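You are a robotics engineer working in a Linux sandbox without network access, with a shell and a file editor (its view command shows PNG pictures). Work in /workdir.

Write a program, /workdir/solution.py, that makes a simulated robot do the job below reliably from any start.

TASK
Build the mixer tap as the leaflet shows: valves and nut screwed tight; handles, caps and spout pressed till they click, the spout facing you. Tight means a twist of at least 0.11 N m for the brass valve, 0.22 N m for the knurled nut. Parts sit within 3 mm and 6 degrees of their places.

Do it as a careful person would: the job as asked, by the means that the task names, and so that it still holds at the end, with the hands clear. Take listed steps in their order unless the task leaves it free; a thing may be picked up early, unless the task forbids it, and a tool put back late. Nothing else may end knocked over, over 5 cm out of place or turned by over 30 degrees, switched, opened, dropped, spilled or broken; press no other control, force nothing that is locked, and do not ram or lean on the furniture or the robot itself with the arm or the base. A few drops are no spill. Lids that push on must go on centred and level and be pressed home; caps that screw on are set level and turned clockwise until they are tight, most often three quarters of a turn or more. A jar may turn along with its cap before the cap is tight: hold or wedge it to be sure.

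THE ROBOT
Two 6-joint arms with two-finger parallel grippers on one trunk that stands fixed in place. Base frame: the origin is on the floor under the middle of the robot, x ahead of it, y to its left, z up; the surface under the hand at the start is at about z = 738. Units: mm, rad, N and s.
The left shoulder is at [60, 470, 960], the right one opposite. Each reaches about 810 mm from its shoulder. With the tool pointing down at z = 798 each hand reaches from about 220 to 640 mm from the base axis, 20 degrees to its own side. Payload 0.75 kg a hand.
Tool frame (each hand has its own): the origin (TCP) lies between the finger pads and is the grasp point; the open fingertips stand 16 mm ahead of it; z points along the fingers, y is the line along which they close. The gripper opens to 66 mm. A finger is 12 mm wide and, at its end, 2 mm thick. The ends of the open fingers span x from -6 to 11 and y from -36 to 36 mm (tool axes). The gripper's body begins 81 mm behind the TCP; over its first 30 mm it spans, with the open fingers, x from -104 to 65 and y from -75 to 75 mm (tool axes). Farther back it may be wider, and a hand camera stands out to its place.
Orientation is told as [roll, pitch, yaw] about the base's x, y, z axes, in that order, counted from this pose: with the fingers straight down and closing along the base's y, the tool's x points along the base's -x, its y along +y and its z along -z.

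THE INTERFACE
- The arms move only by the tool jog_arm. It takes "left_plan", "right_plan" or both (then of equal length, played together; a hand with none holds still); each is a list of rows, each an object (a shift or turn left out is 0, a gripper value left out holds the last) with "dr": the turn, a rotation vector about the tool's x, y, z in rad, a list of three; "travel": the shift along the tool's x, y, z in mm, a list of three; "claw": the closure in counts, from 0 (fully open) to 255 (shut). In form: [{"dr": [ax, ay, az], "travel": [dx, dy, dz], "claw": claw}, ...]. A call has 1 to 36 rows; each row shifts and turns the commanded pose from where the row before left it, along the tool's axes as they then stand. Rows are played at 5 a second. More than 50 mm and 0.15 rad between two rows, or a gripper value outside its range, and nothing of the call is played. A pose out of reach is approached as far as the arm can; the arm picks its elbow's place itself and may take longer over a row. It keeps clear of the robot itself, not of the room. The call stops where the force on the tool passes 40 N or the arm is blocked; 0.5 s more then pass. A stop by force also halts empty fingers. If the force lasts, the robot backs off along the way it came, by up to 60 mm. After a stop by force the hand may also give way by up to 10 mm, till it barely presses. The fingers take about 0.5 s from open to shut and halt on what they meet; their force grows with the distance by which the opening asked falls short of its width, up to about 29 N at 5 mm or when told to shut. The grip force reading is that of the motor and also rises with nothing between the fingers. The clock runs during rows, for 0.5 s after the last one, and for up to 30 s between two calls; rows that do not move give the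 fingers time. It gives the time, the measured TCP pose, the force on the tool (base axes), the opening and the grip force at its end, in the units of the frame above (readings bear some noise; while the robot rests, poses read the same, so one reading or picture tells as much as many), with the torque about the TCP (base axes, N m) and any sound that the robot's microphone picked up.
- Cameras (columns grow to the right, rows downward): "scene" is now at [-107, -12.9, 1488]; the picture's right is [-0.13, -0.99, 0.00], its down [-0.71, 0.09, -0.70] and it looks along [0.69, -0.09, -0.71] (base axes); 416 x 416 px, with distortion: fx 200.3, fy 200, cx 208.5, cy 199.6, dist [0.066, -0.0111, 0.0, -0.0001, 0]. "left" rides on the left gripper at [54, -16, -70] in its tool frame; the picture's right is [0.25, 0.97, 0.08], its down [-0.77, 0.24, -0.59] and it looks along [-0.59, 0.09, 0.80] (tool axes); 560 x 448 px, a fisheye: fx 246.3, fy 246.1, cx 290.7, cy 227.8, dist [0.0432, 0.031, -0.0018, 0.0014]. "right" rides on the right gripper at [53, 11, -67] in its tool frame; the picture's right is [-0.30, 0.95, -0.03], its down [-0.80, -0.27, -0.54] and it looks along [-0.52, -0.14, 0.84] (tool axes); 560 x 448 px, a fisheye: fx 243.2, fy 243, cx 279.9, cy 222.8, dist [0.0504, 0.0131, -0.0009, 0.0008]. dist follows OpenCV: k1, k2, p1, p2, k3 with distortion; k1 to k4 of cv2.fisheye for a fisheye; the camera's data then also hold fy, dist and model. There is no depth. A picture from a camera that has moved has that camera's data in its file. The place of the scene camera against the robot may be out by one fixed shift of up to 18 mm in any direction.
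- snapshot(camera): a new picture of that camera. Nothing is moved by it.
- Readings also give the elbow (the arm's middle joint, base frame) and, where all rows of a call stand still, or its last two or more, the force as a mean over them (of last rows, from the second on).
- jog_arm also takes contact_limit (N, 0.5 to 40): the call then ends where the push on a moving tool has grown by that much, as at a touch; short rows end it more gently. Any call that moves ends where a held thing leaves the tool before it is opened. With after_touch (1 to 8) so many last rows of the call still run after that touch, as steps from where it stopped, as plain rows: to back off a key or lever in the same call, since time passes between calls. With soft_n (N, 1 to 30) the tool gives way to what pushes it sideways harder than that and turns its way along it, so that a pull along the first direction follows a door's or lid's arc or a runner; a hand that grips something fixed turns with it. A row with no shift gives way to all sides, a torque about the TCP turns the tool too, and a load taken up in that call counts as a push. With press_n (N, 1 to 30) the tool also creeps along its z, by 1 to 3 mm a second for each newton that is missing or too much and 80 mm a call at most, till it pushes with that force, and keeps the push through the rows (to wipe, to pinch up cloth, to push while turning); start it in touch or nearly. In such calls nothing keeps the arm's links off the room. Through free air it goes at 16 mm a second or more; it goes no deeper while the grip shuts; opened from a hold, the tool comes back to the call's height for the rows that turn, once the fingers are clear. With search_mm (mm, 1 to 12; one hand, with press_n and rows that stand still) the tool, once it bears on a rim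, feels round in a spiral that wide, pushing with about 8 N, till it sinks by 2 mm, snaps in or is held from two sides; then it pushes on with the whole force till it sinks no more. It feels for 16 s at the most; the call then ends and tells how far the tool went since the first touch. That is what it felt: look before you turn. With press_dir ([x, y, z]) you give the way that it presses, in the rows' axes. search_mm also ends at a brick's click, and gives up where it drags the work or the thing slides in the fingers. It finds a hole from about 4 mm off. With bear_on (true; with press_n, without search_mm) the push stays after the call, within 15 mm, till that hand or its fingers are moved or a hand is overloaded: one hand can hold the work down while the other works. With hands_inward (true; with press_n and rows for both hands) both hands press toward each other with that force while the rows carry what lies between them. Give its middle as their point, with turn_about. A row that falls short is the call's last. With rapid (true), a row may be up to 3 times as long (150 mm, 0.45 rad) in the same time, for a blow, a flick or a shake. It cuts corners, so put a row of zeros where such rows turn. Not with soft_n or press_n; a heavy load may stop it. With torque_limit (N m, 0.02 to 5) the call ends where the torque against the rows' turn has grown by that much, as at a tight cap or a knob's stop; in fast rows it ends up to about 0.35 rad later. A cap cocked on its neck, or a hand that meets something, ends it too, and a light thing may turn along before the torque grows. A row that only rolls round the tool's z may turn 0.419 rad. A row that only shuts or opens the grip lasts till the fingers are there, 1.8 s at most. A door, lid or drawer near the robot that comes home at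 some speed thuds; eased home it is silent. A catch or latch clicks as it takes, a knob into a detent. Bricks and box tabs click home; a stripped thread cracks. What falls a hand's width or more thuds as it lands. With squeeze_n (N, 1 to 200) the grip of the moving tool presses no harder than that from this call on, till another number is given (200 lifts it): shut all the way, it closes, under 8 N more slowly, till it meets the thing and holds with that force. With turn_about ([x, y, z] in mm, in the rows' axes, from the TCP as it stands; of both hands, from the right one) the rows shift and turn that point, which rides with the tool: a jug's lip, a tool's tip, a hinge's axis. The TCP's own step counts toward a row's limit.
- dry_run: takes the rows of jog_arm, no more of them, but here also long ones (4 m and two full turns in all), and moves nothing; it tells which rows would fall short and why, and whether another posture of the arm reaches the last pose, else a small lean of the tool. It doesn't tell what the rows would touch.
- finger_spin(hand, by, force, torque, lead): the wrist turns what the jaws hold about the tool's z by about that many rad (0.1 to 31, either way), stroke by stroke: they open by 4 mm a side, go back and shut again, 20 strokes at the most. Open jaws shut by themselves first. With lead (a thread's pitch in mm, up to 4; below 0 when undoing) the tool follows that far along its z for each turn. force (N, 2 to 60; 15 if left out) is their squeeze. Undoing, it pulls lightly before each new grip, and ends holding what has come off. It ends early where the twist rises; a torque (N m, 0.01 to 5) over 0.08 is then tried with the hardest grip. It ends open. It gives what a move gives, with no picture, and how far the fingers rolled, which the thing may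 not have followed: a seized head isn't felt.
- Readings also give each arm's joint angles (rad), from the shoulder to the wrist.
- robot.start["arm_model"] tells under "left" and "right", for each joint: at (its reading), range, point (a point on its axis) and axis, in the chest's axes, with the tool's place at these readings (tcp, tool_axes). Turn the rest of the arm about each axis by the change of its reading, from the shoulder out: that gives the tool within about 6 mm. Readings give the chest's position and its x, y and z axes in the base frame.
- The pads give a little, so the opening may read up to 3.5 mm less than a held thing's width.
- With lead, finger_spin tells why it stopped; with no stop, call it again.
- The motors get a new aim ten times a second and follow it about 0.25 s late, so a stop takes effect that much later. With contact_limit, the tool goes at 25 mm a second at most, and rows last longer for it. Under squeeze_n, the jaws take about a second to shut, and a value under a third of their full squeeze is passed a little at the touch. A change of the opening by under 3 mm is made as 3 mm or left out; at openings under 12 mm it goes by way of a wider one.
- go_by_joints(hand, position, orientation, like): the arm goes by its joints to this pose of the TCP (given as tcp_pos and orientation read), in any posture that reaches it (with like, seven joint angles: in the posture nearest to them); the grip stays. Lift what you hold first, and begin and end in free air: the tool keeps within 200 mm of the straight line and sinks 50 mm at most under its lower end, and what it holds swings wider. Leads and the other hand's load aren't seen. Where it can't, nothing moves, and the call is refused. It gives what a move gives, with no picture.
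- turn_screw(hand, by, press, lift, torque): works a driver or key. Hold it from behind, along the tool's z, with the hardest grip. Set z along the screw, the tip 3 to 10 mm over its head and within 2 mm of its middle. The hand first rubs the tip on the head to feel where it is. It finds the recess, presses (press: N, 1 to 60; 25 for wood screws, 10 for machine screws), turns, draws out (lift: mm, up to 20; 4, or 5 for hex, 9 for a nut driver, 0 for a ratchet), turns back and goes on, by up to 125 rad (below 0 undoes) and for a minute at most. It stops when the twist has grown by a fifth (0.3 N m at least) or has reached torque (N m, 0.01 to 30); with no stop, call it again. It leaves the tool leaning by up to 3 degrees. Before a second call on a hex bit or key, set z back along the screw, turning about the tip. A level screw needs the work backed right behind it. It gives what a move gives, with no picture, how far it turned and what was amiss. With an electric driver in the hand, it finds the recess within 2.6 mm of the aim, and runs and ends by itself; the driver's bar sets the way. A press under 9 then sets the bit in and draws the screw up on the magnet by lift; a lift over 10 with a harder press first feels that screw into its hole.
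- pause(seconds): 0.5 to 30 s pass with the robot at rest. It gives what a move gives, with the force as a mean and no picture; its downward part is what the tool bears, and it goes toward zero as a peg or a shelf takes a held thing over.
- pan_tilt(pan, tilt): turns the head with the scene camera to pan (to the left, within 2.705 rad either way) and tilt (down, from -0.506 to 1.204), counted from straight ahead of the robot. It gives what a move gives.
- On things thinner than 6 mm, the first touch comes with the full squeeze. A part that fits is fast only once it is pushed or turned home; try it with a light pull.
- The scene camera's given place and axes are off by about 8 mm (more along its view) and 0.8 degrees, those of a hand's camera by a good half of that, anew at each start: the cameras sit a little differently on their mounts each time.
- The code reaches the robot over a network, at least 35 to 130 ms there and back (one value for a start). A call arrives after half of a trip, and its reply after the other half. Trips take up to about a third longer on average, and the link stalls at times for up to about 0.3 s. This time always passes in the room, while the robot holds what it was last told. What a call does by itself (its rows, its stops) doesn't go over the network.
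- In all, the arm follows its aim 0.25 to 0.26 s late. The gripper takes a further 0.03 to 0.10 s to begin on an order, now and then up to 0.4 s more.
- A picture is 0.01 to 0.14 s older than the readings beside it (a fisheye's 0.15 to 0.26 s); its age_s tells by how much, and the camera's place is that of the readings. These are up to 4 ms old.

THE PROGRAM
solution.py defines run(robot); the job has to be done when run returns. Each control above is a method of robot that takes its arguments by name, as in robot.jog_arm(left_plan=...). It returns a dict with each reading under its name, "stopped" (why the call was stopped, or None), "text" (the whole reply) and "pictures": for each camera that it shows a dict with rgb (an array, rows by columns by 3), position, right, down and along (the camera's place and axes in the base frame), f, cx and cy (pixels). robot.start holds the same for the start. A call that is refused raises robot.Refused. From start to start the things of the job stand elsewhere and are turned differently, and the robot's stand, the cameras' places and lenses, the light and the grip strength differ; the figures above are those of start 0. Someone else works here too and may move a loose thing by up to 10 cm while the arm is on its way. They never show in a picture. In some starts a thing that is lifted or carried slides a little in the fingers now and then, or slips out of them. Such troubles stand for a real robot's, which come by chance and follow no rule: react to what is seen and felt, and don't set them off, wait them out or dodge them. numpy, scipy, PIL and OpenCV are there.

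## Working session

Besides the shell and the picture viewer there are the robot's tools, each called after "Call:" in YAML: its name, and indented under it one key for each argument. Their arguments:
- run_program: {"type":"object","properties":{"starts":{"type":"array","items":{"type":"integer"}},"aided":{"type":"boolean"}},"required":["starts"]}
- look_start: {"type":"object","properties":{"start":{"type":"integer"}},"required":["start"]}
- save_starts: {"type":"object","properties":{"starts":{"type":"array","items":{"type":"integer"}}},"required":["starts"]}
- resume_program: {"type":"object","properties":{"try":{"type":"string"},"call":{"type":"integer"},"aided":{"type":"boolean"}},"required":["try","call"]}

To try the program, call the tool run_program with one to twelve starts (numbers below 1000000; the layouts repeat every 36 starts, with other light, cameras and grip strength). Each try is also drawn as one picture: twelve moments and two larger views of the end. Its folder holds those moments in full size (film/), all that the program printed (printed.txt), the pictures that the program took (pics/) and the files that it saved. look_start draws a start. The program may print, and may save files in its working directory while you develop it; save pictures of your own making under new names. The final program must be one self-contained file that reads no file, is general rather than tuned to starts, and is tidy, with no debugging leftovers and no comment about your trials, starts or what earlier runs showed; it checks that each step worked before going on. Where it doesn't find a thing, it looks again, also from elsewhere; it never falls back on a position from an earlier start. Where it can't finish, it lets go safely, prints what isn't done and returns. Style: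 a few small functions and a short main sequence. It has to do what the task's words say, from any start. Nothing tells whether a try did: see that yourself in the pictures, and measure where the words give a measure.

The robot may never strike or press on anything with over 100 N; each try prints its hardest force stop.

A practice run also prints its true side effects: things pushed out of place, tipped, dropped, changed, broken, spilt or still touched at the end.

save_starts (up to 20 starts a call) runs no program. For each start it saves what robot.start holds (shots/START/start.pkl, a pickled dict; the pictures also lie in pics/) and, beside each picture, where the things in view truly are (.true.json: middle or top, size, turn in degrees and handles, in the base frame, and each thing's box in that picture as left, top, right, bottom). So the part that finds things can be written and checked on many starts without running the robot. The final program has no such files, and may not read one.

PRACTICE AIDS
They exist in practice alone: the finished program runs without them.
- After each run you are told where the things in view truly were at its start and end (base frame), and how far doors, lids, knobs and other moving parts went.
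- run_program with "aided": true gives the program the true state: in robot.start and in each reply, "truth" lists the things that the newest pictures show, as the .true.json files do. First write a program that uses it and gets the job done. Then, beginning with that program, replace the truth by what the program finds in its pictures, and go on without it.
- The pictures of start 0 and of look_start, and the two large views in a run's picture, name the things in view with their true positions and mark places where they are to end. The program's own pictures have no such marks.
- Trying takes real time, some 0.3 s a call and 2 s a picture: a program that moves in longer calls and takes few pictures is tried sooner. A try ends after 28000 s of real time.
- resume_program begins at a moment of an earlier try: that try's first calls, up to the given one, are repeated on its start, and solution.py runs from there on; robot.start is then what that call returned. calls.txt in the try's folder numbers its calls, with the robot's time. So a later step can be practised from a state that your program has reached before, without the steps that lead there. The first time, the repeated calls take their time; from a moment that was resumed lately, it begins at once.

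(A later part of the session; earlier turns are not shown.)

```bash
cd /workdir; ls; ls src dev; wc -l src/*; cat src/i_assembly.py
```

```text
dev
pics
runs
shots
solution.py
src
start0
tmp
dev:
__pycache__
build.py
collect.py
ctl.py
det.py
ed.py
edge.py
geo.py
lab.py
lg.sh
plot.py
prep.py
replay.py
see.py
shapes.py
stub_aided.py
stub_prep.py
stub_survey.py
sum.py
tap.py

src:
a_geometry.py
b_shapes.py
c_pictures.py
d_arm.py
e_world.py
f_finding.py
g1_handling.py
g2_search.py
h_body.py
i_assembly.py
   75 src/a_geometry.py
  183 src/b_shapes.py
  172 src/c_pictures.py
  265 src/d_arm.py
  204 src/e_world.py
  166 src/f_finding.py
  217 src/g1_handling.py
  188 src/g2_search.py
  195 src/h_body.py
  291 src/i_assembly.py
 1956 total
# ---------------------------------------------------------------- building the tap

def seats_of(world, kind, x):
    """The poses on the body in which a part may be set down."""
    return [world.at(x, 0, KINDS[kind].rest) @ rz(i * pi / 12) for i in range(4 if kind == "valve" else 1)]


def fetch(world, kind, colour, x):
    """Take a part so that it can go on its seat; if need be, lay it down elsewhere first."""
    for _ in range(4):
        parts = [arm.held for arm in world.arms if arm.held] or world.loose(kind, colour)
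        uncover(world, parts)
        seats = [world.body @ seat for seat in seats_of(world, kind, x)]
        carry = min((best_carry(world, part, beginnings(world, part), seats) for part in parts),
                    key=lambda carry: min(carry.cost, 99) + norm((carry.part.frame - seats[0])[:2, 3]) / 50)
        if carry.cost < np.inf:
            seat = inv(world.body) @ carry.frame
            pick(world, carry)
            return carry.arm, seat
        put_down(world, best_relay(world, carry.part, seats))
    raise Failed(f"the {kind} can't be brought to its seat")


def insert(world, arm, seat):
    """Set the held part into its seat with a light touch, trying round it where it meets the rim."""
    kind = KINDS[arm.held.kind]
    depth, off = (kind.entry - kind.rest) * world.scale, (0, 0)

    def goal(height):
        return at(*off, height) @ world.body @ seat @ inv(arm.hold)

    world.travel(arm, goal(depth + 35))
    if arm.held.kind == "spout":
        stand_by(world, world.other(arm))
    world.ear.clicked, heights = False, []
    for attempt in range(12):
        off = around(1, 0.7 * np.sqrt(attempt), phase=2.4 * attempt)[0, :2]
        watch(world, arm, lambda: arm.run_in(goal(depth + 14), goal(depth + 5)))
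        arm.settle(goal(depth + 14), goal(depth + 4), 0.9)
        heights.append(lower(arm, goal, depth, 0))
        if heights[-1] < max(2, depth / 2, max(heights) - depth / 2) or world.ear.clicked:
            break
        arm.move(at(0, 0, 30) @ arm.tool, 4, push=0)
    else:
        raise Failed(f"the {arm.held.kind} does not go in")


def square_up(world, arm, seat):
    """Turn the held part in its seat till it points the right way."""
    for _ in range(3):
        watch(world, arm)
        foot = at(*(arm.tool @ arm.hold)[:3, 3])
        angle = yaw_of(world.body @ seat @ inv(arm.tool @ arm.hold))
        if world.ear.clicked or abs(angle) < 0.035:
            return
        arm.move(at(0, 0, 1) @ foot @ rz(angle) @ inv(foot) @ arm.tool, 4, push=0)


def push_home(arm, most):
    """Push down harder and harder, till it clicks or has sunk that far."""
    start = arm.tool
    for push in (5, 8, 11, 14, 17, 20, 23, 26, 29, 32):
        sunk = (start - arm.tool)[2, 3]
        if arm.ear.clicked or arm.stopped or sunk > most or arm.force[2] > 36:
            return
        arm.move(at(0, 0, -sunk) @ start, push=push)


def inspect(world, arm, part):
    """Look at a part on the tap, in doubt from more sides; tells the height of its foot."""
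    views, seat = [], part.seat
    for yaw in (None, -1, 1):
        tool = yaw and viewpoint(world, arm, apply(world.body @ seat, (0, 0, KINDS[part.kind].height)), 50, yaw)
        if tool is not None:
            world.travel(arm, tool)
        views.append(world.look(arm))
        part.frame = world.body @ seat
        if refit(world, part, views, (0.03, 0.03, 0.05, 0.7, 0.7, 3)) > 0.33 and seat_of(world, part) is not None:
            part.seat = seat_of(world, part)
            part.frame = world.body @ part.seat
            return part.seat[2, 3] / world.scale
    part.seat = None
    raise Failed(f"the {part.kind} is not in its seat")


def arm_over(world, part):
    return min(world.arms, key=lambda arm: norm(part.frame[:3, 3] - arm.shoulder))


def screw(world, part):
    """Turn a part clockwise, stroke by stroke, until it is tight."""
    kind, arm = KINDS[part.kind], arm_over(world, part)
    height, width = kind.grips[0]
    width *= np.cos(pi / kind.sides)
    grips = [pinching(world.at(0, 0, height), i * pi / 3) @ at(PINCH[0], 0, 0) for i in range(6)]
    grip = min(grips, key=lambda grip: abs((arm.inverse(part.frame @ grip) - arm.bias)[5] + 2.35))

    def goal(rise):
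        return at(0, 0, rise) @ world.body @ part.seat @ grip

    arm.open()
    world.travel(arm, goal(50))
    world.look(arm)
    arm.run_in(goal(35), goal(20))
    world.look(arm)
    loose = None
    for _ in range(12):
        arm.settle(goal(10), goal(0), 1)
        arm.shut()
        if not -4.5 < arm.width - width * world.scale < 3.5:
            raise Failed(f"the fingers missed the {part.kind}")
        arm.move(arm.tool, push=3)
        first = arm.angles[5]
        arm.roll(0.3, 0.1, torque_limit=0.12)
        loose = np.clip(arm.twist, 0, 0.2) if loose is None else loose
        if not arm.stopped:
            arm.roll(2.55 - arm.aim[5], 0.145, torque_limit=0.12)
        for _ in range(10 if arm.stopped else 0):
            if arm.twist < loose + kind.twist:
                arm.roll(0.035, 0.1)
        part.fast = arm.twist > loose + kind.twist
        turned = arm.angles[5] - first
        sunk = min(1.8 * turned / (2 * pi), part.seat[2, 3] - kind.level * world.scale)
        part.seat = at(0, 0, -sunk) @ part.seat @ rz(-turned)
        arm.open()
        if part.fast:
            break
        back = (arm.angles[5] + 2.9) // (pi / 3) * pi / 3
        arm.relax()
        arm.roll(-back, 0.4)
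        grip = grip @ rz(-back)
    arm.move(at(0, 0, 45) @ arm.tool)
    arm.anchor()
    return arm


def press(world, part):
    """Press on a part's top with the fingertips."""
    kind, arm = KINDS[part.kind], arm_over(world, part)
    grips = np.array([world.at(0, 0, kind.height) @ rz(i * pi / 6) @ ry(lean) @ DOWN @ at(-3.5, 0, -16)
                      for i in range(12) for lean in (0, 0.15)])
    grip = grips[strain(arm, part.frame @ grips).argmin()]

    def goal(height):
        return at(0, 0, height) @ part.frame @ grip

    arm.open(kind.press_width * world.scale)
    world.travel(arm, goal(35))
    world.look(arm)
    arm.settle(goal(16), goal(5), 0.9)
    world.ear.clicked = False
    arm.run_in(goal(16), goal(-1), push=0)
    push_home(arm, part.seat[2, 3] - kind.level * world.scale + 3)
    sunk = np.clip((goal(0) - arm.tool)[2, 3], 0, part.seat[2, 3] - kind.level * world.scale)
    part.seat, part.fast = at(0, 0, -sunk) @ part.seat, world.ear.clicked or not kind.clicks
    arm.relax()
    arm.move(at(0, 0, 35) @ arm.tool)
    arm.anchor()
    arm.open()
    return arm


def press_collar(world, spout):
    """Take the spout just over its collar, so that the fingers can't slide down, and press it home."""
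    seat = seats_of(world, "spout", 0)[0]
    spout.seat = seat @ rz(yaw_of(spout.seat))
    spout.frame = world.body @ spout.seat
    carries = pickups(world, spout, spout.frame, grips_of(world, spout, [(42, 18.2)]))
    if not carries:
        raise Failed("the spout's collar is out of reach")
    carry = min(carries, key=lambda carry: carry.cost)
    arm = carry.arm
    take_hold(world, arm, lambda: spout.frame @ carry.grip, carry.width + 14)
    stand_by(world, world.other(arm))
    arm.shut()
    arm.held, arm.hold = spout, inv(arm.tool) @ spout.frame
    for _ in range(3):
        if not world.ear.clicked:
            square_up(world, arm, seat)
            push_home(arm, 6)
            arm.relax()
    release(world, arm)
    spout.fast = world.ear.clicked


def fasten(world, part):
    """Screw or press a part home where its kind needs that. A click proves it, or else its height."""
    kind = KINDS[part.kind]
    if part.kind == "spout":
        press_collar(world, part)
    elif kind.clicks:
        press(world, part)
    elif kind.twist or kind.press_width:
        arm = screw(world, part) if kind.twist else press(world, part)
        part.fast &= inspect(world, arm, part) < kind.level + 3.5
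    else:
        part.fast = True


def mount(world, name, colour, x):
    """One step of the leaflet: put the part on, make it fast and check it."""
    kind = KINDS[name]
    part = next((part for part in world.parts
                 if part.kind == name and part.seat is not None and abs(part.seat[0, 3] - x) < 20), None)
    if part and kind.clicks and not part.fast:
        part.seat = part = None
    if part is None:
        arm, seat = fetch(world, name, colour, x)
        part = arm.held
        insert(world, arm, seat)
        if kind.sides <= 4:
            square_up(world, arm, seat)
        if kind.clicks:
            push_home(arm, 4.5)
        part.seat, part.fast = seat, kind.clicks and world.ear.clicked
        release(world, arm)
        if not part.fast:
            inspect(world, arm, part)
    if not part.fast:
        fasten(world, part)
    if not part.fast:
        raise Failed(f"the {name} is not home")


def back_off(world):
    """Free both hands of whatever they touch, keeping only a part that is truly held."""
    for arm in world.arms:
        arm.relax()
        arm.held, arm.busy = arm.held if arm.width > 3 else None, False
        if arm.from_home > 60:
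            if not arm.held:
                arm.open(arm.width + 12)
            arm.move(at(0, 0, 40) @ arm.tool if arm.held else arm.tool @ at(0, 0, -40), push=0)
        arm.anchor()


def unload(world, *but):
    """Lay down what the hands hold, but for the named kinds."""
    for arm in world.arms:
        if arm.held and arm.held.kind not in but:
            set_aside(world, arm.held, world.body, Shape())


def tried(world, job, *details):
    """Whether a job worked."""
    try:
        job(world, *details)
    except (Failed, ValueError, world.robot.Refused) as trouble:
        print(f"Trouble: {trouble}.")
        return False
    return True


def persist(world, job, *details):
    """Do a job; where it fails, free the hands, look round afresh and try again. Tells whether it got done."""
    for attempt in range(1, 8):
        if tried(world, job, *details):
            return True
        tried(world, back_off)
        if not tried(world, unload, "spout"):
            tried(world, back_off)
        tried(world, look_round, attempt)
    return False


def prepare(world):
    """Find everything, and note where the board lies."""
    for arm in world.arms:
        calibrate(arm)
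    for attempt in range(4):
        if tried(world, look_round, attempt) and len(world.parts) == len(STEPS):
            world.berth = world.board
            return
        back_off(world)
    raise Failed("not all parts are in sight")


def run(robot):
    world, left = World(robot), list(STEPS)
    if tried(world, prepare):
        if not persist(world, face_front):
            print("Not done: the body does not face the robot.")
        while left and persist(world, mount, *left[0]):
            left.pop(0)
        if not persist(world, unload):
            print("Not done: a hand still holds a part.")
        if not persist(world, put_back):
            print("Not done: the board is not back in its place.")
    tried(world, World.park)
    if left:
        print("Not mounted:", ", ".join(name for name, _, _ in left))
```

```bash
cd /workdir; cat src/f_finding.py
```

```text
# ---------------------------------------------------------------- finding the parts

@dataclass
class Kind:
    """What the hands need to know of one kind of part.

    grips: pairs of a height at which it can be held and its width there. sides: its symmetry.
    entry, rest, level: the height of its foot over the board where it first meets the tap,
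    where it comes to rest by itself, and where it is home.
    """
    count: int
    height: float
    grips: tuple
    sides: int
    entry: float
    rest: float
    level: float
    twist: float = 0
    press_width: float = None
    clicks: bool = False


KINDS = {
    "ring": Kind(2, 9, ((6.5, 45.4), (2.5, 45.4)), 24, 61, 50.4, 50.4),
    "valve": Kind(2, 54, ((18.5, 25.4),), 6, 61, 57.4, 51.2, twist=0.25),
    "cover": Kind(2, 28, ((17, 37),), 24, 81, 59.5, 59.5),
    "bush": Kind(1, 28, ((24, 32), (9, 24.8)), 24, 84.6, 76.6, 64.5, press_width=24),
    "nut": Kind(1, 24.5, ((13, 42.6),), 24, 92.5, 77.6, 71.6, twist=0.42),
    "handle": Kind(2, 25, ((20, 24), (8, 24)), 4, 105, 89, 88, press_width=17, clicks=True),
    "cap": Kind(2, 15, ((12, 20.6), (4, 20.6)), 24, 113, 109.8, 108.8, press_width=5, clicks=True),
    "spout": Kind(1, 187, ((120, 18.2), (70, 18.2)), 1, 96, 69.5, 68.5, clicks=True),
}

# The leaflet's order: each part's kind, its colour and its place along the body.
STEPS = [("ring", "grey", -80), ("ring", "grey", 80), ("valve", "brass", -80), ("valve", "brass", 80),
         ("cover", "grey", -80), ("cover", "grey", 80), ("bush", "grey", 0), ("nut", "grey", 0),
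         ("handle", "grey", -80), ("handle", "grey", 80), ("cap", "red", -80), ("cap", "blue", 80),
         ("spout", "chrome", 0)]


def fit_part(world, kind, frame, pivot, views, sigmas, others=Shape()):
    """A fit of a part's turn about the pivot and of its shift, and the pose for its result."""
    size, about = scaled(world.scale), inv(at(*pivot)) @ frame
    cameras = [inv(view.frame) for view in views]

    def placed(x):
        return at(*pivot) @ pose(x) @ about

    outlines = [(view, view.outline(SHAPES[kind], frame @ size, others)) for view in views]
    return Fit(outlines, lambda x: cameras @ (placed(x) @ size), np.zeros(6), spread_of(sigmas)), placed


def middle_of(world, part):
    return apply(part.frame, (0, 0, KINDS[part.kind].height * world.scale / 2))


def seat_of(world, part):
    """The part's pose on the body if it sits in one of its seats, else None."""
    seen = inv(world.body) @ part.frame
    x, y, z = seen[:3, 3] / world.scale
    for kind, _, place in STEPS:
        if kind == part.kind and np.hypot(x - place, y) < 3.5 and z < KINDS[kind].rest + 4 and seen[2, 2] > np.cos(0.15):
            return flat(place * world.scale, 0, seen[2, 3], yaw_of(seen))
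    return None


def refit(world, part, views, sigmas):
    """Bring a part's pose up to date; tells how well it matches."""
    for share in (1, 0.3):
        fit, placed = fit_part(world, part.kind, part.frame, middle_of(world, part), views,
                               np.multiply(sigmas, share), world.solids(part))
        fit = fit.search(3000, 3, 1.5)
        part.frame = placed(fit.x)
    return fit.support


def beside_fingers(arm, view):
    """A view that was just taken, placed in an arm's tool frame."""
    placed = View(view.lens)
    placed.frame = inv(arm.tool) @ view.frame
    placed.cover = join(FINGER_SOLID.moved(frame @ at(dx, 0, 0.5))
                        for frame in finger_frames(arm.width) for dx in (-1, 1))
    return placed


def refit_hold(world, arm, views, hold):
    """See how the held part sits in the fingers, given how it sat; tells how well it matches."""
    def match(frame, *rounds):
        for sigmas in rounds:
            fit, placed = fit_part(world, arm.held.kind, frame, PINCH, views, sigmas)
            fit = fit.search(3000, 3, 1.5, (4, 2))
            frame = placed(fit.x)
        return fit.support, frame

    long = arm.held.kind == "spout"
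    fine = 0.012, 0.015, 0.02, 1, 0.5, 1
    wide = 0.02 + 0.06 * long * abs(hold[0, 2]), 0.1, 0.1, 4, 0.5, 4
    support, arm.hold = match(hold, fine, fine)
    swings = np.arange(-3, 4) * 0.2 if support < 0.45 else [0]
    slides = range(-16, 33, 8) if long else [0]
    slid = max((match(at(*PINCH) @ ry(swing) @ inv(at(*PINCH)) @ hold @ at(0, 0, -slide), wide, fine)
                for swing, slide in product(swings, slides)), key=lambda pair: pair[0])
    if slid[0] > max(0.35, support + (0.02 if long else 0.07)):
        support, arm.hold = slid
    return support


def calibrate(arm):
    """Bring an arm home, and find its camera's true seat."""
    arm.anchor()
    for turn in (0, 0.5, -0.5):
        arm.move(arm.home @ rz(turn), 35)
        views, widths = [], []
        for width in (20, 50, WIDEST):
            arm.open(width)
            views.append(arm.view())
            widths.append(arm.width)
        mount, support = fit_mount(views, widths, arm.mount)
        if support > 0.65:
            arm.mount = mount
            return
    raise Failed(f"the {arm.side} camera does not show its fingers")


def viewpoint(world, arm, target, distance, yaw):
    """A free pose from which the hand's camera sees the target, turned by about this yaw."""
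    obstacles, points = world.obstacles(), world.load_points(arm)
    ahead = np.arctan2(*(target - arm.shoulder)[1::-1])
    choices = product((0, 30, 60, 100, 150), (0, 0.25, 0.5, 0.75), np.arange(-4, 5) * 0.4)
    for more, lean, turn in sorted(choices, key=lambda c: c[0] / 60 + 2 * c[1] + abs(c[2])):
        tool = (at(*target) @ rz(ahead) @ ry(-lean) @ rz(yaw + turn - ahead) @ DOWN
                @ at(distance / 8 - 35, 0, -distance - more))
        if arm.reaches(tool) and obstacles.distance(apply(tool, points)).min() > 25 and world.route(arm, tool).plain():
            return tool
    return None


def stand_by(world, arm):
    """Bring a hand to where it sees the tap from its own side, out of the other one's way."""
    ahead = np.arctan2(*(world.body[:3, 3] - arm.shoulder)[1::-1])
    ahead = -arm.sign * np.clip(-arm.sign * ahead, 0.85, 1.1)
    for away, lean in product((230, 290, 350), (0.4, 0.1, 0.7)):
        tool = at(*world.body[:3, 3]) @ rz(ahead) @ at(-away, 0, 210) @ ry(-lean) @ DOWN
        path = arm.reaches(tool) and world.route(arm, tool).plain()
        if path:
            arm.follow(path)
            return
    raise Failed("no hand can watch the tap")


def survey(world, attempt):
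    """Pictures of the whole board from both hands, from other places at each attempt."""
    places = [(90, 0, 0), (70, -170, 0), (230, -170, 0), (400, -170, 0), (380, -90, -1.6), (340, 50, -1.6),
              (330, 110, 0), (110, 110, 0), *((x, -50, 1.6) for x in range(20, 501, 120))]
    stands, views = [], []
    for arm, (x, y, yaw) in product(world.arms, places + np.sin(2.4 * attempt) * np.array((40, 20, 0.5))):
        tool = viewpoint(world, arm, apply(world.board, (-arm.sign * x, y, 0)), 150, -arm.sign * yaw)
        if tool is not None:
            world.travel(arm, tool)
            stands.append((world.look(arm, wide=True), copy(arm)))
    world.read_labels([view for view, _ in stands if view.located])
    for view, board in [(view, world.board) for view, arm in stands if world.locate(arm, view, not view.located)]:
        drift = world.board @ inv(board)
        view.frame, view.cover = drift @ view.frame, view.cover.moved(drift)
        views.append(view)
    return views
```

```bash
cd /workdir; cat src/g1_handling.py src/d_arm.py
```

```text
# ---------------------------------------------------------------- picking and placing

PINCH = (2.5, 0, 11)


@dataclass
class Carry:
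    """A way to bring a part to a frame; grip is the tool's pose in the part's frame."""
    cost: float
    part: Part
    arm: Arm
    grip: np.ndarray
    width: float
    frame: np.ndarray


def pinching(frame, turn=0, lean=0):
    """The tool's pose with its fingertips on both sides of the frame's origin."""
    return frame @ rz(turn) @ ry(lean) @ DOWN @ inv(at(*PINCH))


def grips_of(world, part, heights=None):
    """The (grip, width, cost) in which a part can be held, but for its symmetry."""
    kind, shape, found = KINDS[part.kind], world.shape(part.kind, np.eye(4)), []
    turns = {"valve": [pi / 6], "handle": [pi / 4], "spout": np.radians(np.arange(0, 360, 10))}.get(part.kind, [0])
    places = [(world.at(0, 0, height) @ rz(turn), width, 4 * rank + 6 * (1 + np.sin(turn)) * (part.kind == "spout"))
              for rank, (height, width) in enumerate(heights or kind.grips) for turn in turns]
    if part.kind == "handle":
        places.append((world.at(0, 0, 14.3), 56, 5))
    elif abs(part.frame[2, 2]) < 0.5 and kind.height < WIDEST:
        places += [(world.at(0, 0, kind.height / 2) @ rx(tilt), kind.height, 4) for tilt in (-pi / 2, pi / 2)]
    for place, width, cost in places:
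        points = hand_points(width * world.scale)
        margin = np.where(np.arange(len(points)) < len(GRIPPER_POINTS), 5, -1)
        for lean in np.radians(np.arange(-170, 181, 10) if place[2, 2] > 0.5 else np.arange(0, 60, 10)):
            grip = pinching(place, 0, lean)
            if (shape.distance(apply(grip, points), 6) > margin).all():
                found.append((grip, width * world.scale, cost))
    return found


def strain(arm, tools):
    """How awkward each pose is for an arm; infinite where it is out of reach."""
    _, _, elbow, forearm, wrist, roll = np.moveaxis(arm.inverse(tools), -1, 0)
    steep = -tools[..., 2, 2]
    cost = (12 * (1 - steep) + 0.1 * roll ** 2 + 0.2 * forearm ** 2 + 8 * (0.95 - elbow).clip(0)
            + 6 * (0.55 - wrist).clip(0) + 10 * (np.abs(roll - arm.bias[5]) - 2.8).clip(0))
    return np.where((steep > 0.45) & arm.reaches(tools) & arm.reaches(at(0, 0, 35) @ tools), cost, np.inf)


def crowding(arm, tool, width, obstacles):
    """How tight the room is for the hand to come, open this wide, and lift; infinite where there is none."""
    points = hand_points(width)
    margin = np.r_[(-points[:, 2] / 14).clip(0, 6), np.full(len(FOREARM_POINTS), 8)]
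    for place in (tool, tool @ at(0, 0, -45), at(0, 0, 35) @ tool, at(0, 0, 5) @ tool):
        room = (arm.gaps(arm.inverse(place), points, obstacles, 14) - margin).min()
        if room < 0:
            return np.inf
    return max(0, 5 - room) ** 2 / 4


def easiest(arm, frame, sides, grip, width, obstacles):
    """The least cost of a grip among a part's symmetric poses, and the turn to that pose."""
    turns = np.array([rz(2 * pi * i / sides) for i in range(sides)])
    tools = frame @ turns @ grip
    strains, best = strain(arm, tools), (np.inf, None)
    for i in np.argsort(strains):
        if strains[i] < best[0] - 0.2:
            cost = strains[i] + crowding(arm, tools[i], width + 10, obstacles)
            best = (cost, turns[i]) if cost < best[0] else best
    return best


def pickups(world, part, frame, grips):
    """The carries that can begin with the part lying at this frame."""
    obstacles, found = world.obstacles(part), []
    for arm, (grip, width, extra) in product(world.arms, grips):
        cost, turn = easiest(arm, frame, KINDS[part.kind].sides, grip, width, obstacles)
        if cost < np.inf:
            found.append(Carry(cost + extra, part, arm, turn @ grip, width, frame))
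    return found


def beginnings(world, part):
    """The carries that can begin now."""
    held = [Carry(0, part, arm, inv(arm.hold), arm.width, None) for arm in world.arms if arm.held is part]
    return held or pickups(world, part, part.frame, grips_of(world, part))


def best_carry(world, part, starts, frames):
    """The cheapest of these carries that can end at one of the frames."""
    obstacles, best = world.obstacles(part), Carry(np.inf, part, None, None, 0, None)
    for start, frame in product(sorted(starts, key=lambda carry: carry.cost), frames):
        if start.cost < best.cost:
            cost, turn = easiest(start.arm, at(0, 0, 1) @ frame, KINDS[part.kind].sides, start.grip,
                                 start.width, obstacles)
            if start.cost + 1.5 * cost < best.cost:
                best = replace(start, cost=start.cost + 1.5 * cost, frame=frame @ turn)
    return best


def lying(world, kind):
    """A part's pose when it lies on its side, with its middle over the origin."""
    tilt, lift = {"bush": (1.41, 14.5), "valve": (pi / 2, 11)}.get(kind, (pi / 2, KINDS[kind].grips[0][1] / 2))
    return world.at(0, 0, lift) @ rx(tilt) @ world.at(0, 0, -KINDS[kind].height / 2) @ rz(pi / 2 * (kind == "spout"))


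def free_spots(world, part, keep_out):
    """Places on the board with room round them, the roomiest first."""
    points = apply(world.board @ scaled(world.scale), lattice(range(-340, 301, 10), range(-115, 116, 10), [7]))
    room = (Shape(solids=world.solids(part).solids[1:]) + keep_out).distance(points, 70)
    spots = []
    while room.max() > 36 and len(spots) < 14:
        spots.append(points[room.argmax()])
        room[norm(points - spots[-1], axis=1) < 60] = 0
    return [at(*spot) @ world.at(0, 0, -7) for spot in spots]


def best_relay(world, part, seats, keep_out=Shape()):
    """The carry to a free spot from which the part is easiest to bring to one of the seats."""
    upright = [] if part.kind in ("valve", "spout") else [np.eye(4)]
    sideways = [rz(i * pi / 4) @ lying(world, part.kind) for i in range(8)]
    rests = upright if upright and part.frame[2, 2] > 0.7 else upright + sideways
    starts, grips, best = beginnings(world, part), grips_of(world, part), (np.inf, None)
    for spot, rest in product(free_spots(world, part, keep_out), rests):
        first = best_carry(world, part, starts, [spot @ rest])
        if first.cost < best[0]:
            again = pickups(world, part, first.frame, grips)
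            stranded = 100 - 30 * rest[2, 2] + abs(spot[1, 3]) / 5 if again else np.inf
            cost = first.cost + min(stranded, best_carry(world, part, again, seats).cost)
            best = (cost, first) if cost < best[0] else best
    if best[1] is None:
        raise Failed(f"the {part.kind} can't be taken where it lies")
    return best[1]


def approach(world, arm, part, grip, width):
    """Bring the open fingers round a part, looking again on the way."""
    obstacles = world.obstacles(part)
    openings = [opening for opening in (WIDEST, width + 20, width + 10) if opening <= WIDEST]
    arm.open(min(openings, key=lambda opening: round(min(99, crowding(arm, part.frame @ grip, opening, obstacles)))))
    world.travel(arm, part.frame @ grip @ at(0, 0, -80 if part.kind == "spout" else -50))
    turn = 0.001 if KINDS[part.kind].sides == 24 and abs(part.frame[2, 2]) > 0.8 else 0.1
    for share in (1, 0.4):
        if refit(world, part, [world.look(arm)], np.multiply((0.02, 0.02, turn, 5, 5, 0.5), share)) < 0.38:
            raise Failed(f"the {part.kind} is not where it was")
        arm.settle(part.frame @ grip @ at(0, 0, -35), part.frame @ grip @ at(0, 0, -22), 3 * share)
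    arm.move(part.frame @ grip, 4)
    if norm((arm.tool - part.frame @ grip)[:3, 3]) > 1.5:
        arm.settle(part.frame @ grip @ at(0, 0, -15), part.frame @ grip, 1.2)


def pick(world, carry):
    arm, part = carry.arm, carry.part
    if arm.held is part:
        return
    approach(world, arm, part, carry.grip, carry.width)
    arm.shut()
    if not -4.5 < arm.width - carry.width < 1.5:
        raise Failed(f"the fingers missed the {part.kind}")
    aside = apply(inv(arm.tool) @ part.frame @ carry.grip, PINCH)[1]
    arm.held, arm.hold = part, at(0, -aside, 0) @ inv(arm.tool) @ part.frame
    part.seat, part.fast = None, False
    arm.move(at(0, 0, 40) @ arm.tool, 6)


def watch(world, arm, *moves):
    """Look at the held part and at the tap: from where the hand is, and after each of these moves.

    The hand that holds the spout sees it end on, so the other hand looks as well.
    """
    hold, views = arm.hold, []
    for move in (None, *moves):
        if move:
            move()
        seen = [world.look(each) for each in [world.other(arm)] * (arm.held.kind == "spout") + [arm]]
        if not all(view.located for view in seen):
            raise Failed("the tap is not where it was")
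        views += [beside_fingers(arm, view) for view in seen]
        if arm.width < 3 or refit_hold(world, arm, views, hold) < 0.3:
            raise Failed(f"the {arm.held.kind} has slipped")


def lower(arm, goal, start, end):
    """Let the held part down gently along goal(height); tells the height at which it stops."""
    def height():
        return apply(arm.tool, arm.hold[:3, 3])[2] - apply(goal(0), arm.hold[:3, 3])[2]

    arm.run_in(goal(start + 14), goal(start - 2), push=0)
    stalls = 0
    while stalls < 2 and height() > end - 2.5:
        before = height()
        arm.move(goal(before - (6 if before > end + 8 and not stalls else 2.5)), 2, push=1 + 2 * stalls)
        stalls = stalls + 1 if height() > before - 0.8 else 0
    return height()


def release(world, arm):
    part, arm.held = arm.held, None
    part.frame = arm.tool @ arm.hold
    arm.relax()
    arm.open(arm.width + 12)
    arm.move(arm.tool @ at(0, 0, -80 if part.kind == "spout" else -40))


def put_down(world, carry):
    arm = carry.arm

    def goal(height):
        return at(0, 0, height) @ carry.frame @ inv(arm.hold)

    pick(world, carry)
    world.travel(arm, goal(35))
    refit_hold(world, arm, [beside_fingers(arm, world.look(arm))], arm.hold)
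    lower(arm, goal, 3, 0)
    release(world, arm)
    carry.part.frame = carry.frame
# ---------------------------------------------------------------- arms

UPPER_ARM, FOREARM, WRIST = (59.55, 0, 300), 300, 199.7
JOINT_RANGE = np.array([(-2.5, 2.5), (-0.9, 1.17), (0.42, 2.7), (-2.2, 2.2), (0.3, 2.12), (-3, 3)])
JOINT_STIFFNESS = 170e3
WIDEST = 66
REST = {"travel": [0, 0, 0]}


def lattice(xs, ys, zs):
    return np.array(list(product(xs, ys, zs)), float)


GRIPPER_POINTS = np.vstack([lattice(np.linspace(-27, 25, 5), np.linspace(-76, 76, 11), (-97, -73)),
                            lattice(np.linspace(-104, -44, 5), (-24, -8, 8, 24), (-135, -115, -95)),
                            lattice((38, 53, 68), np.linspace(-30, 30, 5), (-82, -58)),
                            lattice((-38, 0, 38), (-38, 0, 38), (-130, -165, -200, -235))])
TRUNK = solid(lattice((0, 180), (-700, 700), (600, 836)))
FOREARM_POINTS = lattice([28], (-28, 0, 28), range(75, 301, 25))
FINGER_POINTS = np.unique(np.vstack([np.linspace(a, b, 7) for a, b in combinations(FINGER[0], 2)]
                                    + [FINGER[1]]).round(), axis=0)


def hand_points(width):
    return np.vstack([GRIPPER_POINTS] + [apply(f, FINGER_POINTS) for f in finger_frames(width)])


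class Ear:
    """Notes when something clicks home."""
    clicked = False

    def hear(self, reply):
        self.clicked |= any(word in reply["text"].partition("heard")[2] for word in ("snap", "click"))
        return reply


class Arm:
    """One arm. Its true joint angles are the readings plus a bias that the pictures reveal.

    The joints stick, so each is aimed ahead of its goal by the friction in the way it is to move.
    """

    def __init__(self, robot, ear, side):
        self.robot, self.ear, self.side = robot, ear, side
        self.sign = 1 if side == "left" else -1
        self.shoulder = np.array([60.0, 470 * self.sign, 960])
        self.home = at(270, 470 * self.sign, 1020) @ DOWN
        self.bias, self.trim, self.lead = np.zeros(6), np.zeros((2, 6)), np.zeros(6)
        self.held, self.hold, self.busy = None, np.eye(4), False
        self.read(robot.start)
        self.aim = self.angles
        self.mount = inv(self.tool) @ View(robot.start["pictures"][side]).frame

    @property
    def joints(self):
        return self.angles + self.bias

    @property
    def tool(self):
        return self.forward(self.joints)

    @property
    def from_home(self):
        return norm((self.tool - self.home)[:3, 3])

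    def elbow(self, q):
        return pose([0, 0, q[0], *self.shoulder]) @ ry(q[1]) @ pose([0, q[2], 0, *UPPER_ARM])

    def forward(self, q):
        return self.elbow(q) @ pose([0, 0, q[3], 0, 0, FOREARM]) @ ry(q[4]) @ pose([0, 0, q[5], 0, 0, WRIST])

    def hull(self, q, points):
        """Where these points of the tool frame and the forearm's underside are."""
        return np.vstack([apply(self.forward(q), points), apply(self.elbow(q), FOREARM_POINTS)])

    def gaps(self, q, points, obstacles, most=20):
        """The hull's distances from the obstacles and, by the readings, from the robot's own trunk."""
        return np.minimum(obstacles.distance(self.hull(q, points), most),
                          TRUNK.distance(self.hull(q - self.bias, points), most))

    def inverse(self, tool):
        """The joint angles for a pose, or for a stack of poses."""
        x, y, z = np.moveaxis(tool[..., :3, 3] - WRIST * tool[..., :3, 2] - self.shoulder, -1, 0)
        upper, kink = norm(UPPER_ARM), np.arctan2(UPPER_ARM[0], UPPER_ARM[2])
        bend = np.arccos(np.clip((x * x + y * y + z * z - upper ** 2 - FOREARM ** 2)
                                 / (2 * upper * FOREARM), -1, 1))
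        swing = np.arctan2(y, x)
        lean = (np.arctan2(np.hypot(x, y), z)
                - np.arctan2(FOREARM * np.sin(bend), upper + FOREARM * np.cos(bend)))
        ahead, left, up, _ = np.moveaxis(tool, (-2, -1), (0, 1))
        level = (ahead + 1j * left) * np.exp(-1j * swing)
        steep = (up + 1j * level.real) * np.exp(-1j * (lean + bend))
        return np.stack([swing, lean - kink, bend + kink, np.arctan2(level[2].imag, steep[2].imag),
                         np.arccos(steep[2].real.clip(-1, 1)),
                         np.arctan2(steep[1].real, -steep[0].real)], -1)

    def reaches(self, tool):
        q = self.inverse(tool)
        inside = (q - self.bias > JOINT_RANGE[:, 0]) & (q - self.bias < JOINT_RANGE[:, 1])
        return (inside & (np.abs(q) < 3.06)).all(-1)

    def read(self, reply):
        turn = Rotation.from_euler("xyz", reply[f"{self.side}_orientation"]).as_rotvec()
        self.angles = self.inverse(pose([*turn, *reply[f"{self.side}_tcp_pos"]]) @ DOWN)
        self.posture = list(reply[f"{self.side}_joint angles"])
        self.width = reply[f"{self.side}_width"]
        self.force = np.array(reply[f"{self.side}_contact_force"])
        self.twist = reply[f"{self.side}_wrist_torque"][2]
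        self.stopped = reply.get("stopped")
        self.ear.hear(reply)
        if self.stopped:
            self.aim = self.angles

    def anchor(self):
        """Command the present pose outright, so that the aim is known. Needs free air."""
        self.aim = self.angles + self.friction(self.angles)[0]
        aim = self.forward(self.aim) @ DOWN
        angles = Rotation.from_matrix(aim[:3, :3]).as_euler("xyz")
        self.read(self.robot.go_by_joints(hand=self.side, position=list(aim[:3, 3]),
                                          orientation=list(angles), like=self.posture))

    def jog(self, rows, **options):
        for first in range(0, len(rows), 36):
            plan = {f"{self.side}_plan": rows[first:first + 36]}
            self.read(self.robot.jog_arm(**plan, **options))
            if self.stopped:
                return

    def rows_to(self, aim):
        start, end = self.forward(self.aim), self.forward(aim)
        turn, way = turn_of(inv(start) @ end), (inv(start) @ end)[:3, 3]
        count = 1 + int(max(norm(turn) / 0.145, norm(way) / 48))
        self.aim = aim
        return [{"dr": list(turn / count),
                 "travel": list(apply(pose([*(-turn * i / count), 0, 0, 0]), way / count))}
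                for i in range(count)]

    def friction(self, q):
        """Middle and half width of the band within which the aim does not move a joint."""
        reach = norm(self.forward(q)[:2, 3] - self.shoulder[:2])
        return self.trim + np.array([(0, 2 - 0.054 * reach, -4, 0, 0, 0),
                                     (3, 8 + 0.019 * reach, 7, 2, 3.5, 2)]) / 1000

    def give(self, q, push):
        """How far the aim must lie beyond these angles for the tool to push down that hard."""
        height = np.array([self.forward(q + d)[2, 3] for d in 1e-4 * np.eye(7, 6, -1)])
        return push * (height[0] - height[1:]) / 1e-4 / JOINT_STIFFNESS

    def rows_along(self, path, push):
        """Rows that lead through these joint angles, and come to rest."""
        last, rows = self.joints, []
        middle, band = self.friction(last)
        self.lead = ((self.aim - self.angles - middle) / band).clip(-1, 1)
        for q in path:
            middle, band = self.friction(q)
            self.lead, last = (self.lead + (q - last) / 0.001).clip(-1, 1), q
            rows += self.rows_to(q - self.bias + middle + self.lead * band + self.give(q, push))
        return rows + [REST] * 2

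    def follow(self, path, push=None):
        """Go through these joint angles. With no push given, the way is free: learn from the miss."""
        self.jog(self.rows_along(path, push or 0))
        if push is None:
            if self.stopped:
                raise Failed("the arm met something")
            miss = (path[-1] - self.joints).clip(-0.008, 0.008) * (np.abs(self.lead) > 0.9)
            self.trim += 0.3 * miss, np.maximum(0.15 * miss * self.lead, 0.001 - self.friction(path[-1])[1])

    def straight(self, start, end, step):
        count = 1 + int(max(norm((end - start)[:3, 3]), 300 * norm(turn_of(inv(start) @ end))) / step)
        return [self.inverse(between(start, end, (i + 1) / count)) for i in range(count)]

    def move(self, goal, step=8, push=None):
        self.follow(self.straight(self.tool, goal, step), push)

    def run_in(self, start, goal, push=None):
        """Go to start, and from there to the goal with each joint moving steadily one way."""
        first, last = self.inverse(start), self.inverse(goal)
        before = first - np.copysign(0.004, last - first + 1e-4)
        self.follow(self.straight(self.tool, start, 8) + [before, before, first]
                    + self.straight(start, goal, 3), push)

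    def settle(self, start, goal, within):
        """Repeat a run-in until it ends that near the goal."""
        for _ in range(4):
            self.run_in(start, goal)
            miss = apply(goal, (0, 0, 20)) - apply(self.tool, (0, 0, 20))
            if norm(miss * (1, 1, 0.5)) < within:
                return

    def roll(self, angle, step, **options):
        count = 1 + int(abs(angle) / step)
        self.aim = self.aim + (0, 0, 0, 0, 0, angle)
        self.jog([{"dr": [0, 0, angle / count]}] * count, **options)

    def relax(self):
        self.jog(self.rows_to(self.angles + self.friction(self.angles)[0]))

    def open(self, width=WIDEST):
        self.jog([{"claw": int(np.clip((WIDEST - width) / WIDEST * 255, 0, 255))}, REST])

    def shut(self):
        self.open(0)

    def view(self):
        return View(self.ear.hear(self.robot.snapshot(camera=self.side))["pictures"][self.side])


class Route:
    """Finds joint angles that lead an arm to a goal without touching anything."""

    def __init__(self, arm, points, obstacles, goal):
        self.arm, self.points, self.obstacles = arm, points, obstacles
        self.limits = (JOINT_RANGE + arm.bias[:, None]).T
        self.ends = arm.joints, np.clip(arm.inverse(goal), *self.limits)
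        self.top = max(arm.tool[2, 3], goal[2, 3])

    def gap(self, q):
        return self.arm.gaps(q, self.points, self.obstacles).min()

    def steps(self, first, last):
        way = (self.arm.forward(last) - self.arm.forward(first))[:3, 3]
        return list(np.linspace(first, last, 3 + 2 * int(max(np.abs(last - first).max() / 0.11, norm(way) / 32))))

    def across(self, first, last, least):
        path = self.steps(first, last)
        return all(self.gap(q) > least for q in path) and path[2::2]

    def climb(self, q, rise):
        tool, least = self.arm.forward(q), min(6, self.gap(q) - 1)
        path = np.clip([q] + self.arm.straight(tool, at(0, 0, self.top + rise - tool[2, 3]) @ tool, 20), *self.limits)
        return all(self.gap(q) > least for q in path) and list(path)

    def plain(self):
        """The direct way, or one that leads up, across and down."""
        least = min(17, *(self.gap(q) - 1 for q in self.ends))
        path = least >= 10 and self.across(*self.ends, least)
        for rise in (15, 40, 70, 110, 160, 220):
            if not path:
                up, down = (self.climb(q, rise) for q in self.ends)
                over = up and down and self.across(up[-1], down[-1], 17)
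                path = over and up[1:] + over[:-1] + down[::-1]
        return path

    def grow(self, tree, target):
        """Lengthen the nearest of a tree's paths; gives that path if it gets to the target."""
        path = min(tree, key=lambda path: norm((path[-1] - target) * (5, 5, 4, 2, 2, 1)))
        least = min(17, self.gap(path[0]) - 1)
        for q in self.steps(path[-1], target)[1:]:
            if self.gap(q) <= min(17, least + len(path) / 2):
                return None
            path = path + [q]
            tree.append(path)
        return path

    def winding(self):
        """A way on which two random trees from both ends meet."""
        trees, chance = [[[q]] for q in self.ends], np.random.default_rng(0)
        for i in range(1500):
            via = np.clip(chance.normal(self.ends[i % 2], 0.4), *self.limits)
            if self.arm.forward(via)[2, 3] > self.top:
                out, back = (self.grow(tree, via) for tree in trees)
                if out and back:
                    return out[1:] + back[-2::-1]
        raise Failed("no free way for the arm")
```

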